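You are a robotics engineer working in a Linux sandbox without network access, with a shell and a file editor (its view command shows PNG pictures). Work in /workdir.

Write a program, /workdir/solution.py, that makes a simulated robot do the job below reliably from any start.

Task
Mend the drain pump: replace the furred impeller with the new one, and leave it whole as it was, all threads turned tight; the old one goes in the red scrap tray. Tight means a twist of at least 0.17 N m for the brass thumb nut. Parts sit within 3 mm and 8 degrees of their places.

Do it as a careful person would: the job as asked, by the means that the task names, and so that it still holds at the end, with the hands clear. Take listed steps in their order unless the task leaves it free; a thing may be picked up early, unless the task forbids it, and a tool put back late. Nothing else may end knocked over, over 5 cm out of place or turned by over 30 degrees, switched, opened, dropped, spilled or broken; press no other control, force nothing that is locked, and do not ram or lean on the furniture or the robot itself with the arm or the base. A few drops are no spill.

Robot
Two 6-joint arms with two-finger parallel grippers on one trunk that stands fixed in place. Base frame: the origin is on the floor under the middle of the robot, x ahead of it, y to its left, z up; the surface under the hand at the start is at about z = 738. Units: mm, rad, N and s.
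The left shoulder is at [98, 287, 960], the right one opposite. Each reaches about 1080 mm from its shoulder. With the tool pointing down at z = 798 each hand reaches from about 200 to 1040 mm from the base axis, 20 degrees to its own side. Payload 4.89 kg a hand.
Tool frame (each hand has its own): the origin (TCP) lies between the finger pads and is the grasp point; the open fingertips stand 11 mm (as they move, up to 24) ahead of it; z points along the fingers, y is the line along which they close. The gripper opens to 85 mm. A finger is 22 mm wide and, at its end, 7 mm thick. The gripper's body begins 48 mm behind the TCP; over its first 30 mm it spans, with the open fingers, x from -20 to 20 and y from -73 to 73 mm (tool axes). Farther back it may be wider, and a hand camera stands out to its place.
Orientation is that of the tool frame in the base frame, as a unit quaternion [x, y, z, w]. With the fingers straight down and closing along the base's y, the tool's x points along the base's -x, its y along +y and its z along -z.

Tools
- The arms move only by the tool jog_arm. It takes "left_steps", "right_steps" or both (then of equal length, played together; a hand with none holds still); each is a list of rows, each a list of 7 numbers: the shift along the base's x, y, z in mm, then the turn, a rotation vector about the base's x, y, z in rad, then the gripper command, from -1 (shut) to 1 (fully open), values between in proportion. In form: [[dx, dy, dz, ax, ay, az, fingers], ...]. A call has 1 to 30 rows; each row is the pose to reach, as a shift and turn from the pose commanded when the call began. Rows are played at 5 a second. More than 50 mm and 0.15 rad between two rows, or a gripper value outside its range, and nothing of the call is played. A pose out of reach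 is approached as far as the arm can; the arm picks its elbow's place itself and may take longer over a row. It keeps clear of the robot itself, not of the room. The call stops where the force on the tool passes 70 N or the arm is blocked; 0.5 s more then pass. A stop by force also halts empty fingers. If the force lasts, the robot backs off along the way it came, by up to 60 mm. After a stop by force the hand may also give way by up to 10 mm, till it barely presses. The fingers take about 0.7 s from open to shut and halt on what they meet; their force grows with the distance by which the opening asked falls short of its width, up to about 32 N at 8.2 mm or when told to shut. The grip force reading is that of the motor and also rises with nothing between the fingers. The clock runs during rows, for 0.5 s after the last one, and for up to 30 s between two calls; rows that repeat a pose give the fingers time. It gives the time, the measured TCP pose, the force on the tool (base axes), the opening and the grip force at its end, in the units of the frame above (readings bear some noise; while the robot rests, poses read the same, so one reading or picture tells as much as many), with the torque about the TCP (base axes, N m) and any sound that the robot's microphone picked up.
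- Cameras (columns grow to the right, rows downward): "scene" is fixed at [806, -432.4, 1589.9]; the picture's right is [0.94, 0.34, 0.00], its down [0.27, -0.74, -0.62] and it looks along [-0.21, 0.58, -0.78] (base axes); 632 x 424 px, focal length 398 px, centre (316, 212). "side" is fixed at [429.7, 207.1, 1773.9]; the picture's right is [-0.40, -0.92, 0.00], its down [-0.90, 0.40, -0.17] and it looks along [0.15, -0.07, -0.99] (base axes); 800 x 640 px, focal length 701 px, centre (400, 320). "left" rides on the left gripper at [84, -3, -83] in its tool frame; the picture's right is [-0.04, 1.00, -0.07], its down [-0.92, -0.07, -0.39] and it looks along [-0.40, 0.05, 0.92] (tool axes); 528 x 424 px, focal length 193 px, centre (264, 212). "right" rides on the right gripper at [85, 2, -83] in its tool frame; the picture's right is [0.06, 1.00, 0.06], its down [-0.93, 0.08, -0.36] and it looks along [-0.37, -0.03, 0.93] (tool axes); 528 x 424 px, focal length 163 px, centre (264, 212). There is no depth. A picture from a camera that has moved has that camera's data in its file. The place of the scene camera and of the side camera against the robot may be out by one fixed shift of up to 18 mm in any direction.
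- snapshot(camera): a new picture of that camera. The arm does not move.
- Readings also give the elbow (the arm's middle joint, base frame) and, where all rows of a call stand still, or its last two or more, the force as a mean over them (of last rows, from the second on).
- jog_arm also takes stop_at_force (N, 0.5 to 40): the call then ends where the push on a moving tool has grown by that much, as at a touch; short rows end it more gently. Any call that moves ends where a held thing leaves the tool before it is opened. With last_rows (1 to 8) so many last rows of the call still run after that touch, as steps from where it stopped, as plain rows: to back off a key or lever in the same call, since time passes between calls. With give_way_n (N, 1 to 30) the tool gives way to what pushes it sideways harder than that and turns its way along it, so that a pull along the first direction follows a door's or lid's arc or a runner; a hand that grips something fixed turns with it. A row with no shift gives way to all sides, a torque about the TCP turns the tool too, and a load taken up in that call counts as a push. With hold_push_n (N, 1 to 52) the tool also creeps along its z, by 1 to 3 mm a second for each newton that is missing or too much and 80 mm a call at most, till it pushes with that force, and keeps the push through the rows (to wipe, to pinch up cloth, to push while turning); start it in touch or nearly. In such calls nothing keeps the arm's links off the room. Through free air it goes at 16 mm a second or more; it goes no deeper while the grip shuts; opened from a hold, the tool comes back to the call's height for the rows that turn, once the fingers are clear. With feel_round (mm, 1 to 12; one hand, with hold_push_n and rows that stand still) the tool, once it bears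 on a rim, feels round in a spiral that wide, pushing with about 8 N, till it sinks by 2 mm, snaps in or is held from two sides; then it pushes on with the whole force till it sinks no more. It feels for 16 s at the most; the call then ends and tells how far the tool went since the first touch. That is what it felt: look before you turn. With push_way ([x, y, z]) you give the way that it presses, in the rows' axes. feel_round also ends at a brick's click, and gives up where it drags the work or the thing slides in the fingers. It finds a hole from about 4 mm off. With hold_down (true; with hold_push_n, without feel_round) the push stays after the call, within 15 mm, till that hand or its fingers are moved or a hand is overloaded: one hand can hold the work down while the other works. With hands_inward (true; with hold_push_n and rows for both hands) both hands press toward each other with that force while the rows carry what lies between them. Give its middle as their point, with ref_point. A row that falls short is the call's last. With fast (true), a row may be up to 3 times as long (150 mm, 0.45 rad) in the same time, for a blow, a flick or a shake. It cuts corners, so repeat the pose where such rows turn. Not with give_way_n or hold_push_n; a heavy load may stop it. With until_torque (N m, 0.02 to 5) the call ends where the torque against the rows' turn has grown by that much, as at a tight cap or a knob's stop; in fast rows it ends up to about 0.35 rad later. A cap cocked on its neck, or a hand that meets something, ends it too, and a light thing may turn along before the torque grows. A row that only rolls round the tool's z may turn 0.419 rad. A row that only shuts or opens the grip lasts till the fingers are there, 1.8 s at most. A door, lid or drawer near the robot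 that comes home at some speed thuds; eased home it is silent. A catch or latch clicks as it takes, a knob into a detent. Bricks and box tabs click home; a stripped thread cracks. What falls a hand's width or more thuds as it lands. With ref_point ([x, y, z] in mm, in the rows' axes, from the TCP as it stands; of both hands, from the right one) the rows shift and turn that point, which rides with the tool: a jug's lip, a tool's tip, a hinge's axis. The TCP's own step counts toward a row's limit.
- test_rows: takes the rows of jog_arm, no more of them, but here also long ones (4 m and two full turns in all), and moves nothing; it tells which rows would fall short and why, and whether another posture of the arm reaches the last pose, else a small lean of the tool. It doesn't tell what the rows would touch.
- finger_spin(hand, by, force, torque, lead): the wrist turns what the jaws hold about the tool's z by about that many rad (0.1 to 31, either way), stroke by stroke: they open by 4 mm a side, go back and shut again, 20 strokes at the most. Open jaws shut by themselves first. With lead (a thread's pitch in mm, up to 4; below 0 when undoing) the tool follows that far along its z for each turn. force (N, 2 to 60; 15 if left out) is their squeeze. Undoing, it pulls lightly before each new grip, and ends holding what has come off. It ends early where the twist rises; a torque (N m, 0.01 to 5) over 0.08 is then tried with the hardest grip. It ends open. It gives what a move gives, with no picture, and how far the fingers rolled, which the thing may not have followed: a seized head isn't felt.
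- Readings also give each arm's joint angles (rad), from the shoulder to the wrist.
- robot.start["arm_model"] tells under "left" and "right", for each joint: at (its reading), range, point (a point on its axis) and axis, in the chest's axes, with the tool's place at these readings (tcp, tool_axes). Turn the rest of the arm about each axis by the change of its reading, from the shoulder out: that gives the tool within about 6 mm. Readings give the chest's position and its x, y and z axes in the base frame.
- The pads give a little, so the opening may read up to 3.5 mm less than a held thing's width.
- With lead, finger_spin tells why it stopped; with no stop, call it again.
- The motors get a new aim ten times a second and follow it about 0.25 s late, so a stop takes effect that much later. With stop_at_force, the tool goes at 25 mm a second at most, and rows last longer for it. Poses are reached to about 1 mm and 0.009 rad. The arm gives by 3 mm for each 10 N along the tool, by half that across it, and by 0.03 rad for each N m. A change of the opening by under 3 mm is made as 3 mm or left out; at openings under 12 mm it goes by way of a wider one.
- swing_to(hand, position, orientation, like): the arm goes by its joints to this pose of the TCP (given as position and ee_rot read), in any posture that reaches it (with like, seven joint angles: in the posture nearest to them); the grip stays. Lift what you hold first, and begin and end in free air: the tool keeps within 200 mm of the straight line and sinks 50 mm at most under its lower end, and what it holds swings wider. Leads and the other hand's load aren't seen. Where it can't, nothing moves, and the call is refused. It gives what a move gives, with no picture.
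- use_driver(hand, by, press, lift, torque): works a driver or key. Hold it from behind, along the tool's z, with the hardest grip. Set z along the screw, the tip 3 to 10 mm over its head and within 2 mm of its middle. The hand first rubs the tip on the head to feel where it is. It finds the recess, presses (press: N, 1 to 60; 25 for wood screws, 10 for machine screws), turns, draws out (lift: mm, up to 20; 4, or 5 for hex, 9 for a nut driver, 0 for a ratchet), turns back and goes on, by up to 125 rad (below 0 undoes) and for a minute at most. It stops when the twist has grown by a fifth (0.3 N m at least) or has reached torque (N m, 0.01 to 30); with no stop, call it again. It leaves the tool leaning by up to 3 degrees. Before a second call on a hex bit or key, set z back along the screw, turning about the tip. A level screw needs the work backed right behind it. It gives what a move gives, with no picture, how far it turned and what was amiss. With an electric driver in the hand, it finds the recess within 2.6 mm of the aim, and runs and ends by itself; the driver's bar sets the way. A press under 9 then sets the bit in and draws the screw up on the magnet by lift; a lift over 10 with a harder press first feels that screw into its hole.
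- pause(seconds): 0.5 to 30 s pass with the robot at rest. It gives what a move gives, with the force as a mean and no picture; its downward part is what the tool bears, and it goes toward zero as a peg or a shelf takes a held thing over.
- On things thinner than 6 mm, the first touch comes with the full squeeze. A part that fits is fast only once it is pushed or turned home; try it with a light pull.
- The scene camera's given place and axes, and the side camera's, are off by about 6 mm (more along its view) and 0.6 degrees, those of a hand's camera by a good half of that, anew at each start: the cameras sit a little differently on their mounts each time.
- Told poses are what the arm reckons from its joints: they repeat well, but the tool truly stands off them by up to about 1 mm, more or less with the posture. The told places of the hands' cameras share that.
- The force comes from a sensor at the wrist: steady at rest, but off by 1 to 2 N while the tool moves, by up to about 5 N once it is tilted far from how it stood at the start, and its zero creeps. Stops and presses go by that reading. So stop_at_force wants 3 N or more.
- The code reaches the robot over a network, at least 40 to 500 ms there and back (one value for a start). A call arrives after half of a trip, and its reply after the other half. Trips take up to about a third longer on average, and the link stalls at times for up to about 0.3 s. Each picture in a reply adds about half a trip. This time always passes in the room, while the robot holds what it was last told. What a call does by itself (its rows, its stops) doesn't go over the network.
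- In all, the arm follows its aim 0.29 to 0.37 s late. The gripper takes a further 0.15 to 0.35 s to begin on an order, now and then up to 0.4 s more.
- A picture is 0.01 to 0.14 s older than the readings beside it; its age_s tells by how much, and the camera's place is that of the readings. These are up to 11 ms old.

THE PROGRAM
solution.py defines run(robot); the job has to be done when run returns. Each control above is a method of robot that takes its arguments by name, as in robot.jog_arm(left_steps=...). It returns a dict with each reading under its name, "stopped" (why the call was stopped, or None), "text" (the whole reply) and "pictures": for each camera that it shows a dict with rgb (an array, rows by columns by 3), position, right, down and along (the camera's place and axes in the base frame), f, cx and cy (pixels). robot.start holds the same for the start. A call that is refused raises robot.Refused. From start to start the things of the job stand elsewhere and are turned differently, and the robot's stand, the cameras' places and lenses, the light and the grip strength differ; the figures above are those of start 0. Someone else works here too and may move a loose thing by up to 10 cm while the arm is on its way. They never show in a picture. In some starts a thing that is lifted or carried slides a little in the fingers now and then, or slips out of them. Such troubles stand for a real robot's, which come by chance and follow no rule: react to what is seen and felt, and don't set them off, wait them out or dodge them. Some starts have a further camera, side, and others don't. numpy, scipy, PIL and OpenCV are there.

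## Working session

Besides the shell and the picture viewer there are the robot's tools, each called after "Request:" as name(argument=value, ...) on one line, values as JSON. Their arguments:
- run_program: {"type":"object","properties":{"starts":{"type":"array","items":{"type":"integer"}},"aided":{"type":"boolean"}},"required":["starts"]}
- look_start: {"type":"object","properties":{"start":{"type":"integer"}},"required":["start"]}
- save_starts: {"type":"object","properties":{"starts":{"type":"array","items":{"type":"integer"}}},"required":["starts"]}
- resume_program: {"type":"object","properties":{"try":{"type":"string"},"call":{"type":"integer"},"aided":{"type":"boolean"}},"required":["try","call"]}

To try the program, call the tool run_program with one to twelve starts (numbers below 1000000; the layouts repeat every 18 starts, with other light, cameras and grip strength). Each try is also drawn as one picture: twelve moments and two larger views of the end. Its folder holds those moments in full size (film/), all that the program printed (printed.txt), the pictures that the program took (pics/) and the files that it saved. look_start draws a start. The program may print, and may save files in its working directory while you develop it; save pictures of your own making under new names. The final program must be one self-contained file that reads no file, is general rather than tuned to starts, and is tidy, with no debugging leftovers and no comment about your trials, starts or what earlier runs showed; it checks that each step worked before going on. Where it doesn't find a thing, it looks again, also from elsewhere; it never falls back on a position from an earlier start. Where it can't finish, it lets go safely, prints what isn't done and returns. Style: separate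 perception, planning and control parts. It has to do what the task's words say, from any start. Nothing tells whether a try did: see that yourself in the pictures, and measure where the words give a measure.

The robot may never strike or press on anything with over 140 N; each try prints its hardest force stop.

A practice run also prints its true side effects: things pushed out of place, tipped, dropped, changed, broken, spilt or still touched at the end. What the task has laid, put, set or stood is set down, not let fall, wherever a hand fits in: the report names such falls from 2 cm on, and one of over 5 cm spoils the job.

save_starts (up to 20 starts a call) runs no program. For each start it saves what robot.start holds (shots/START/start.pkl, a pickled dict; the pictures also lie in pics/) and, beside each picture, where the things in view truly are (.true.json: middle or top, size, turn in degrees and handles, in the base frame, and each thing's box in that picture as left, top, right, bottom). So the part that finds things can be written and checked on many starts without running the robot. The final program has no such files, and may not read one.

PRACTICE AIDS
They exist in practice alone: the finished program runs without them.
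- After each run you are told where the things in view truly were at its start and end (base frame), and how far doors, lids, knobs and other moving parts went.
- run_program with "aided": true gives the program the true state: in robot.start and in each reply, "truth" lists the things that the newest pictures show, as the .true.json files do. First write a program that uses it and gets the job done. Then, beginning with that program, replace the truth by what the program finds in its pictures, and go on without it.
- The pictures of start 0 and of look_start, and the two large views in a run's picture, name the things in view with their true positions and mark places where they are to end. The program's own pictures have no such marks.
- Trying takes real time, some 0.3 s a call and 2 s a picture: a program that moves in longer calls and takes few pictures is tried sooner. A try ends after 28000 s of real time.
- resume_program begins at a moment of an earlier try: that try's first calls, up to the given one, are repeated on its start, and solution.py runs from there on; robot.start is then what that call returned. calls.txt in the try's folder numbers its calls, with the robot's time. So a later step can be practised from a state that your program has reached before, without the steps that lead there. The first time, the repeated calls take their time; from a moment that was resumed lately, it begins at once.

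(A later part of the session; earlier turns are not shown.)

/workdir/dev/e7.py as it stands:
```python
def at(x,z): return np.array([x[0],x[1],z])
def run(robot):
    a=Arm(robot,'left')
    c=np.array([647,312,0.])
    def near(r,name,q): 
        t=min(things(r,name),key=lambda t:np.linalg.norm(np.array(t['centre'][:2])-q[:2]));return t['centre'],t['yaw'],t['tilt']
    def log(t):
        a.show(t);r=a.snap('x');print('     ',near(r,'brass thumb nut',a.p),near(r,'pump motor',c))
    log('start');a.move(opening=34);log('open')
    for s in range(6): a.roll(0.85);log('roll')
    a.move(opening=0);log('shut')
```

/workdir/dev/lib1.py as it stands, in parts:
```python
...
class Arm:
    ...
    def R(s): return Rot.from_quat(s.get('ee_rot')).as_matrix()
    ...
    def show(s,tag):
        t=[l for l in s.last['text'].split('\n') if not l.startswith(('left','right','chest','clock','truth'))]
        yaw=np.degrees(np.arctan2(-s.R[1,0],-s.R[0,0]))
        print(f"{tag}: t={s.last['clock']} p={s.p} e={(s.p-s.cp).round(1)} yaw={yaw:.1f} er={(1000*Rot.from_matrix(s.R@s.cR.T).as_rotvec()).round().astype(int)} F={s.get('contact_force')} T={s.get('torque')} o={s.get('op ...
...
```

```bash
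cd /workdir && ls && ls dev runs && cat dev/lib1.py && cat dev/e8.py && cat dev/util.py
```

```text
dev
pics
runs
shots
solution.py
start0
dev:
a.png
b.png
e1.py
e2.py
e3.py
e4.py
e5.py
e6.py
e7.py
e8.py
lib0.py
lib1.py
pics.py
util.py

runs:
002_start0
003_start0
005_start0
005_start2
005_start3
006_start0
007_start0
008_start0
009_start0
010_start0
011_start0
011_start1
011_start10
011_start12
011_start13
011_start15
011_start17
011_start2
011_start4
011_start5
011_start7
011_start9
import numpy as np, pickle, json, time
from scipy.spatial.transform import Rotation as Rot
np.set_printoptions(suppress=True)
DOWN=np.diag([-1.,1.,-1.]);Z=np.array([0,0,1.])
def down(yaw): return Rot.from_euler('z',yaw).as_matrix()@DOWN
def G(o): return float(np.clip(o/42.5-1,-1,1))
class Arm:
    def __init__(s,robot,side):
        s.r=robot;s.side=side;s.last=robot.start;s.grip=1.0
        if s.side+'_position' not in s.last: s.last=robot.pause(seconds=0.5)
        s.cp=s.p;s.cR=s.R;s.n=0
        s.grip=-1 if s.get('finger_force')>10 else G(s.get('opening'))
    def get(s,k): return np.array(s.last[s.side+'_'+k],float)
    @property
    def p(s): return s.get('position')
    @property
    def R(s): return Rot.from_quat(s.get('ee_rot')).as_matrix()
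    @property
    def wrist(s): return s.get('joint angles')[6]*(1 if s.side=='left' else -1)
    def show(s,tag):
        t=[l for l in s.last['text'].split('\n') if not l.startswith(('left','right','chest','clock','truth'))]
        yaw=np.degrees(np.arctan2(-s.R[1,0],-s.R[0,0]))
        print(f"{tag}: t={s.last['clock']} p={s.p} e={(s.p-s.cp).round(1)} yaw={yaw:.1f} er={(1000*Rot.from_matrix(s.R@s.cR.T).as_rotvec()).round().astype(int)} F={s.get('contact_force')} T={s.get('torque')} o={s.get('opening')} g={s.get('finger_force')}",*[x[:300] for x in t])
    def jog(s,rows,**k):
        s.last=s.r.jog_arm(**{s.side+'_steps':[[float(x) for x in r] for r in rows]},**k)
        s.grip=rows[-1][6]
        if s.last['stopped'] and "row's line" in s.last['text']:
            d=np.array(rows[-1][:3]);d/=np.linalg.norm(d);s.cp=s.cp+d*((s.p-s.cp)@d)
        elif s.last['stopped'] or 'hold_push_n' in k or 'give_way_n' in k: s.cp=s.p;s.cR=s.R
        else: s.cp=s.cp+rows[-1][:3];s.cR=Rot.from_rotvec(rows[-1][3:6]).as_matrix()@s.cR
        return s.last
    def move(s,p=None,R=None,opening=None,step=40,hold=0,**k):
        if opening is not None: s.grip=G(opening)
        d=np.zeros(3) if p is None else np.asarray(p,float)-s.cp
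        w=np.zeros(3) if R is None else Rot.from_matrix(R@s.cR.T).as_rotvec()
        n=max(1,int(np.ceil(max(np.linalg.norm(d)/step,np.linalg.norm(w)/0.14))))
        rows=[[*(d*i/n),*(w*i/n),s.grip] for i in range(1,n+1)]
        rows+= [rows[-1]]*hold
        if len(rows)>30:
            s.jog(rows[:30],**k)
            if s.last['stopped']: return s.last
            return s.move(p,R,None,step,hold,**k)
        return s.jog(rows,**k)
    def roll(s,by,d=(0,0,0),**k):
        n=int(np.ceil(abs(by)/0.41));d=np.array(d,float)
        return s.jog([[*(d*i/n),0,0,by*i/n,s.grip] for i in range(1,n+1)],**k)
    def snap(s,tag,cam=None):
        r=s.r.snapshot(camera=cam or s.side);s.n+=1
        p=dict(r['pictures'][cam or s.side]);p.update(tp=s.p,tR=s.R,opening=s.get('opening'),truth=r.get('truth'),tag=tag,cam=cam or s.side)
        pickle.dump(p,open(f'v_{s.side[0]}{s.n:03d}_{tag}.pkl','wb'))
        return r
def things(rep,name): return [t for t in (rep['truth']['things'] if isinstance(rep['truth'],dict) else rep['truth']) if t['name']==name]
def brief(r,*names):
    for n in names:
        print('   ',n,[(t['centre'],t['yaw'],t['tilt'],t['foot_top_z']) for t in things(r,n)])
def at(x,z): return np.array([x[0],x[1],z])
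def U(a): return np.array([np.cos(a),np.sin(a),0])
def run(robot):
    import sys
    out=sys.stdout;sys.stdout=open('log.txt','w')
    try: go(robot)
    finally: sys.stdout.close();sys.stdout=out
def go(robot):
    m=things(robot.start,'pump motor')[0]; c=np.array(m['centre']);k=m['size'][0]/158;zb=m['foot_top_z'][0]
    a=Arm(robot,'left');b=Arm(robot,'right')
    b.move([480,-430,1080],down(0));b.snap('parked')
    nuts=things(robot.start,'brass thumb nut')
    imp=things(robot.start,'new impeller')[0]
    top=zb+113.5*k
    def near(name,q,r=None): 
        t=min(things(r or robot.snapshot(camera='left'),name),key=lambda t:np.linalg.norm(np.array(t['centre'][:2])-q[:2]));return t['centre'],t['yaw'],t['tilt']
    def state():
        r=robot.snapshot(camera='left');return near('brass thumb nut',a.p,r)[:2],near('pump motor',c,r)[:2]
    def view(x,z,yaw,tag,off=25):
        a.move(at(x,z)+off*np.array([np.cos(yaw),np.sin(yaw),0]),down(yaw),hold=1);return a.snap(tag)
    n0=np.arctan2(c[1]-420,c[0]-60)+0.2
    view(c,top+130,n0,'high',0)
    for y in(-1.7,0,1.7): view(c,top+35,n0+y,'cal')
    for y in(-1.7,0): a.move(at(c,top+45),Rot.from_rotvec(0.4*U(n0+y+np.pi/2)).as_matrix()@down(n0+y),hold=1);a.snap('cal')
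    for j,nut in enumerate(sorted(nuts,key=lambda n:n['centre'][2])):
        n=np.array(near('brass thumb nut',np.array(nut['centre']))[0]);nt=nut['foot_top_z'][1]
        a.move(at(n,top+40),down(n0),opening=32,hold=1);a.roll(2.6-a.wrist)
        a.move(at(n,top+15.5),hold=1,stop_at_force=8);a.last=robot.pause(seconds=2);print('zero',a.get('torque'),state())
        a.move(opening=0);a.show('grip')
        if j==0:
            for s in range(34):
                a.jog([[0,0,-0.02,0,0,-0.15,-1]]*2)
                print(s,a.get('torque')[2],a.get('contact_force'),a.get('opening'),[l for l in a.last['text'].split('\n') if 'heard' in l],state() if s%3==0 else '')
                if a.get('torque')[2]>0.6 or abs(a.get('contact_force')).max()>12:break
        elif j==1:
            for s in range(3):
                a.last=robot.finger_spin(hand='left',by=25,lead=0.8,torque=0.25);a.cp=a.p;a.cR=a.R;a.show('spin');print(state())
                if a.last['stopped']:break
        else:
            for s in range(5):
                a.roll(-5.2,[0,0,-0.4],until_torque=0.25);a.show('fast');print(state())
                if a.last['stopped']:break
                a.move(opening=32);a.roll(2.6-a.wrist,[0,0,0.4]);a.move(opening=0)
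        a.move(opening=32);a.move(at(a.cp,top+40));a.roll(-a.wrist)
    i=np.array(imp['centre']);a.move(opening=70)
    for y in(1,0,-1): r=view(i,top+30,n0+y,'imp',40)
    print(near('new impeller',i,r))
import pickle,json,glob,numpy as np,cv2
def load(i): return pickle.load(open(f'/workdir/shots/{i}/start.pkl','rb'))
def truth(i):
    seen={}
    for f in glob.glob(f'/workdir/shots/{i}/pics/*.true.json'):
        for t in json.load(open(f))['things']:
            t={k:v for k,v in t.items() if k!='box'}
            seen[json.dumps(t)]=t
    out={}
    for t in seen.values(): out.setdefault(t['name'],[]).append(t)
    return out
def proj(p,X):
    d=np.asarray(X,float)-p['position']
    z=d@p['along']
    return np.stack([p['cx']+p['f']*(d@p['right'])/z,p['cy']+p['f']*(d@p['down'])/z],-1)
def sheet(ims,cols,path,size=None):
    if size: ims=[cv2.resize(i,size,interpolation=cv2.INTER_AREA if i.shape[1]>size[0] else cv2.INTER_CUBIC) for i in ims]
    h=max(i.shape[0] for i in ims);w=max(i.shape[1] for i in ims)
    rows=-(-len(ims)//cols)
    S=np.zeros((rows*h,cols*w,3),np.uint8)
    for k,i in enumerate(ims):
        if i.ndim==2:i=np.dstack([i]*3)
        S[k//cols*h:k//cols*h+i.shape[0],k%cols*w:k%cols*w+i.shape[1]]=i
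    cv2.imwrite(path,S[...,::-1])
def loadpic(path):
    p=json.load(open(path[:-4]+'.json'))
    for k in('position','right','down','along'):p[k]=np.array(p[k])
    p['rgb']=cv2.imread(path)[...,::-1].copy()
    return p
def crop(p,X,w=30,n=400,im=None):
    u,v=proj(p,X);d=(np.array(X)-p['position'])@p['along'];k=n/(2*w*p['f']/d)
    M=np.array([[k,0,n/2-k*u],[0,k,n/2-k*v]]);return cv2.warpAffine(p['rgb'] if im is None else im,M,(n,n),flags=cv2.INTER_CUBIC)
def views(run,tag):
    return [pickle.load(open(f,'rb')) for f in sorted(glob.glob(f'/workdir/runs/{run}/v_*_{tag}.pkl'))]
def tr(p,name): 
    t=p['truth'];t=t['things'] if isinstance(t,dict) else t
    return [x for x in t if x['name']==name]
def ortho(p,c,yaw,z,half,res):
    n=int(2*half/res);g=(np.arange(n)-n/2)*res
    x,y=np.meshgrid(g,-g);cs,sn=np.cos(yaw),np.sin(yaw)
    X=np.dstack([c[0]+cs*x-sn*y,c[1]+sn*x+cs*y,0*x+z]);uv=(proj(p,X)-0.5).astype(np.float32)
    return cv2.remap(p['rgb'],uv[...,0],uv[...,1],cv2.INTER_CUBIC)
```

```bash
cd /workdir && ls runs/011_start0 && cat runs/011_start0/calls.txt | cut -c1-400 | tail -8; cat runs/011_start0/log.txt; tail -20 runs/011_start0/printed.txt; grep -n "roll" dev/e3.py dev/e6.py dev/e7.py dev/e5.py
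```

```text
calls.txt
film
film.png
log.txt
pics
printed.txt
solution.py
v_l001_high.pkl
v_l002_cal.pkl
v_l003_cal.pkl
v_l004_cal.pkl
v_l005_cal.pkl
v_l006_cal.pkl
v_r001_parked.pkl
9 15.7 s jog_arm
10 15.8 s snapshot
11 18.8 s jog_arm
12 18.8 s snapshot
13 19.8 s jog_arm
14 19.9 s snapshot
15 20.0 s snapshot
16 22.2 s jog_arm
  File "solution.py", line 61, in run
    try: go(robot)
         ~~^^^^^^^
  File "solution.py", line 82, in go
    a.move(at(n,top+40),down(n0),opening=32,hold=1);a.roll(2.6-a.wrist)
                                                    ~~~~~~^^^^^^^^^^^^^
  File "solution.py", line 46, in roll
    return s.jog([[*(d*i/n),0,0,by*i/n,s.grip] for i in range(1,n+1)],**k)
           ~~~~~^^^^^^^^^^^^^^^^^^^^^^^^^^^^^^^^^^^^^^^^^^^^^^^^^^^^^^^^^^
  File "solution.py", line 25, in jog
    s.last=s.r.jog_arm(**{s.side+'_steps':[[float(x) for x in r] for r in rows]},**k)
           ~~~~~~~~~~~^^^^^^^^^^^^^^^^^^^^^^^^^^^^^^^^^^^^^^^^^^^^^^^^^^^^^^^^^^^^^^^
           ~~~~~~~~~~~~^^
Refused: row 1 steps farther than a row can; nothing moved
dev/e3.py:23:            a.roll(-2.8-a.wrist,at(n,nt+12+0.7*s)-a.cp)
dev/e3.py:25:            a.roll(5.6,[0,0,0.7]);a.show(' roll')
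dev/e3.py:31:        a.move(at(q,top+50));a.roll(-a.wrist);a.move(at(q,zb+40));a.move(at(q,zb+20),stop_at_force=4,step=2);a.show('set')
dev/e6.py:8:    a.move(opening=31);a.move(a.cp+4*Z);a.roll(2.6-a.wrist);a.move(hold=5);print('zero',a.get('torque'));a.move(opening=0)
dev/e6.py:13:    a.move(opening=31);a.move(at(a.cp,top+50));a.roll(-a.wrist)
dev/e6.py:24:            a.move(a.cp-3.5*Z);a.roll(1.5);a.show('  roll');a.roll(-1.5);a.show('  roll')
dev/e7.py:10:    for s in range(6): a.roll(0.85);log('roll')
dev/e5.py:14:    a.move(at(c,top+30),opening=26);a.roll(np.radians(-130)-np.arctan2(-a.cR[1,0],-a.cR[0,0]))
dev/e5.py:24:    a.roll(-a.wrist)
dev/e5.py:55:    a.move(at(n,top+50));a.move(at(st,top+50));a.roll(2.8-a.wrist);a.move(at(st,top+30));brief(a.snap('heldnut'),'brass thumb nut')
dev/e5.py:60:            a.roll(-5.6,[0,0,-0.7],until_torque=0.12);a.show(' roll')
dev/e5.py:68:        a.move(opening=34);a.roll(2.8-a.wrist,at(st,z-0.7*(s+1))-a.cp);a.move(opening=0)
```

```bash
cd /workdir && cat > dev/e9.py <<'EOF'
def run(robot):
    a=Arm(robot,'left');a.show('now');print(a.R,a.wrist)
    z=a.R[:,2]
    for name,w in (('baseZ',Z*0.4),('toolz',-z*0.4),('baseZ.3',Z*0.3),('baseZ.2',Z*0.2)):
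        try:
            r=robot.jog_arm(left_steps=[[0,0,0,*map(float,w),a.grip],[0,0,0,0,0,0,a.grip]]);print(name,'ok',r['left_ee_rot'])
        except robot.Refused as e: print(name,e)
    for t in (0.002,0.005,0.01,0.02,0.04,0.08):
      for ax in (0,1):
        w=-z*0.4;w[ax]+=t
        try:
            r=robot.jog_arm(left_steps=[[0,0,0,*map(float,w),a.grip],[0,0,0,0,0,0,a.grip]]);print(t,ax,'ok')
        except robot.Refused as e: print(t,ax,e)
    for d in (0.5,1,2,5,10,30):
      for ax in (0,2):
        w=-z*0.4;s=[0,0,0];s[ax]=d
        try:
            r=robot.jog_arm(left_steps=[[*s,*map(float,w),a.grip],[0,0,0,0,0,0,a.grip]]);print('shift',d,ax,'ok')
        except robot.Refused as e: print('shift',d,ax,e)
EOF
cat dev/lib1.py dev/e9.py > solution.py
```

```text
(no output)
```

Request:
resume_program(try="011_start0", call=16, aided=true)

```text
start 0: the program ran to its end; ended at 39 s after 28 calls; force stops 0; side effects: none; picture: runs/012_start0/film.png
truly, at the start (base frame, mm): pump motor middle [647.0, 312.0, 803.0], turned -79.0 degrees; pump housing middle [647.0, 313.0, 841.0], turned -79.0 degrees; new impeller middle [577.0, 187.0, 761.0], turned -138.0 degrees; brass thumb nut middle [692.0, 322.0, 854.0], turned -141.0 degrees; brass thumb nut middle [616.0, 347.0, 854.0], turned -78.0 degrees; brass thumb nut middle [632.0, 268.0, 855.0], turned -176.0 degrees; furred impeller middle [647.0, 312.0, 830.0], turned -79.0 degrees; drain scrap top [674.0, -146.0, 753.0], turned -146.0 degrees; red scrap tray middle [674.0, -146.0, 762.0], turned -146.0 degrees
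truly, at the end (base frame, mm): pump motor middle [647.0, 312.0, 803.0], turned -79.0 degrees; pump housing middle [647.0, 313.0, 841.0], turned -79.0 degrees; new impeller middle [577.0, 187.0, 761.0], turned -138.0 degrees; brass thumb nut middle [692.0, 322.0, 854.0], turned -141.0 degrees; brass thumb nut middle [616.0, 347.0, 854.0], turned -78.0 degrees; brass thumb nut middle [632.0, 268.0, 855.0], turned -176.0 degrees; furred impeller middle [647.0, 312.0, 830.0], turned -79.0 degrees; drain scrap top [674.0, -146.0, 753.0], turned -146.0 degrees; drain pump work board middle [702.0, 185.0, 743.0], turned -89.0 degrees; yellow t-shirt middle [573.0, -445.0, 769.0], its own corners (two of the hem, then the upper outer ends) [[494.0, -448.0, 739.0], [566.0, -441.0, 739.0], [621.0, -544.0, 739.0], [519.0, -367.0, 739.0]], the middle of its top edge [656.0, -468.0, 742.0], 21% lying open; drain pump leaflet middle [988.0, 224.0, 870.0], turned -90.0 degrees; folded blue t-shirt middle [511.0, -730.0, 769.0], turned -89.0 degrees; folded white t-shirt middle [522.0, -726.0, 747.0], turned -92.0 degrees
now: t=22.2 p=[689.8 335.8 897.2] e=[0. 0. 0.] yaw=174.2 er=[0 0 0] F=[-0.7  0.4 -1.2] T=[-0.01 -0.13 -0.04] o=31.9 g=0.1
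[[ 0.83255233  0.02324324  0.55345855]
 [-0.08419654 -0.9822013   0.16790338]
 [ 0.54751033 -0.18638764 -0.81577698]] 3.04
baseZ row 1 steps farther than a row can; nothing moved
toolz ok [0.953, -0.005, 0.291, -0.087]
baseZ.3 row 1 steps farther than a row can; nothing moved
baseZ.2 row 1 steps farther than a row can; nothing moved
0.002 0 ok
0.002 1 ok
0.005 0 ok
0.005 1 ok
0.01 0 ok
0.01 1 ok
0.02 0 ok
0.02 1 ok
0.04 0 ok
0.04 1 ok
0.08 0 ok
0.08 1 ok
shift 0.5 0 ok
shift 0.5 2 ok
shift 1 0 ok
shift 1 2 ok
shift 2 0 row 1 steps farther than a row can; nothing moved
shift 2 2 row 1 steps farther than a row can; nothing moved
shift 5 0 row 1 steps farther than a row can; nothing moved
shift 5 2 row 1 steps farther than a row can; nothing moved
shift 10 0 row 1 steps farther than a row can; nothing moved
shift 10 2 row 1 steps farther than a row can; nothing moved
shift 30 0 row 1 steps farther than a row can; nothing moved
shift 30 2 row 1 steps farther than a row can; nothing moved
```

```bash
cd /workdir && sed -i 's/for y in(-1.7,0): a.move(at(c,top+45)/for y in(1.0,-1.0): a.move(at(c,top+45)/' dev/e8.py && cat dev/lib1.py dev/e8.py > solution.py
```

```text
(no output)
```

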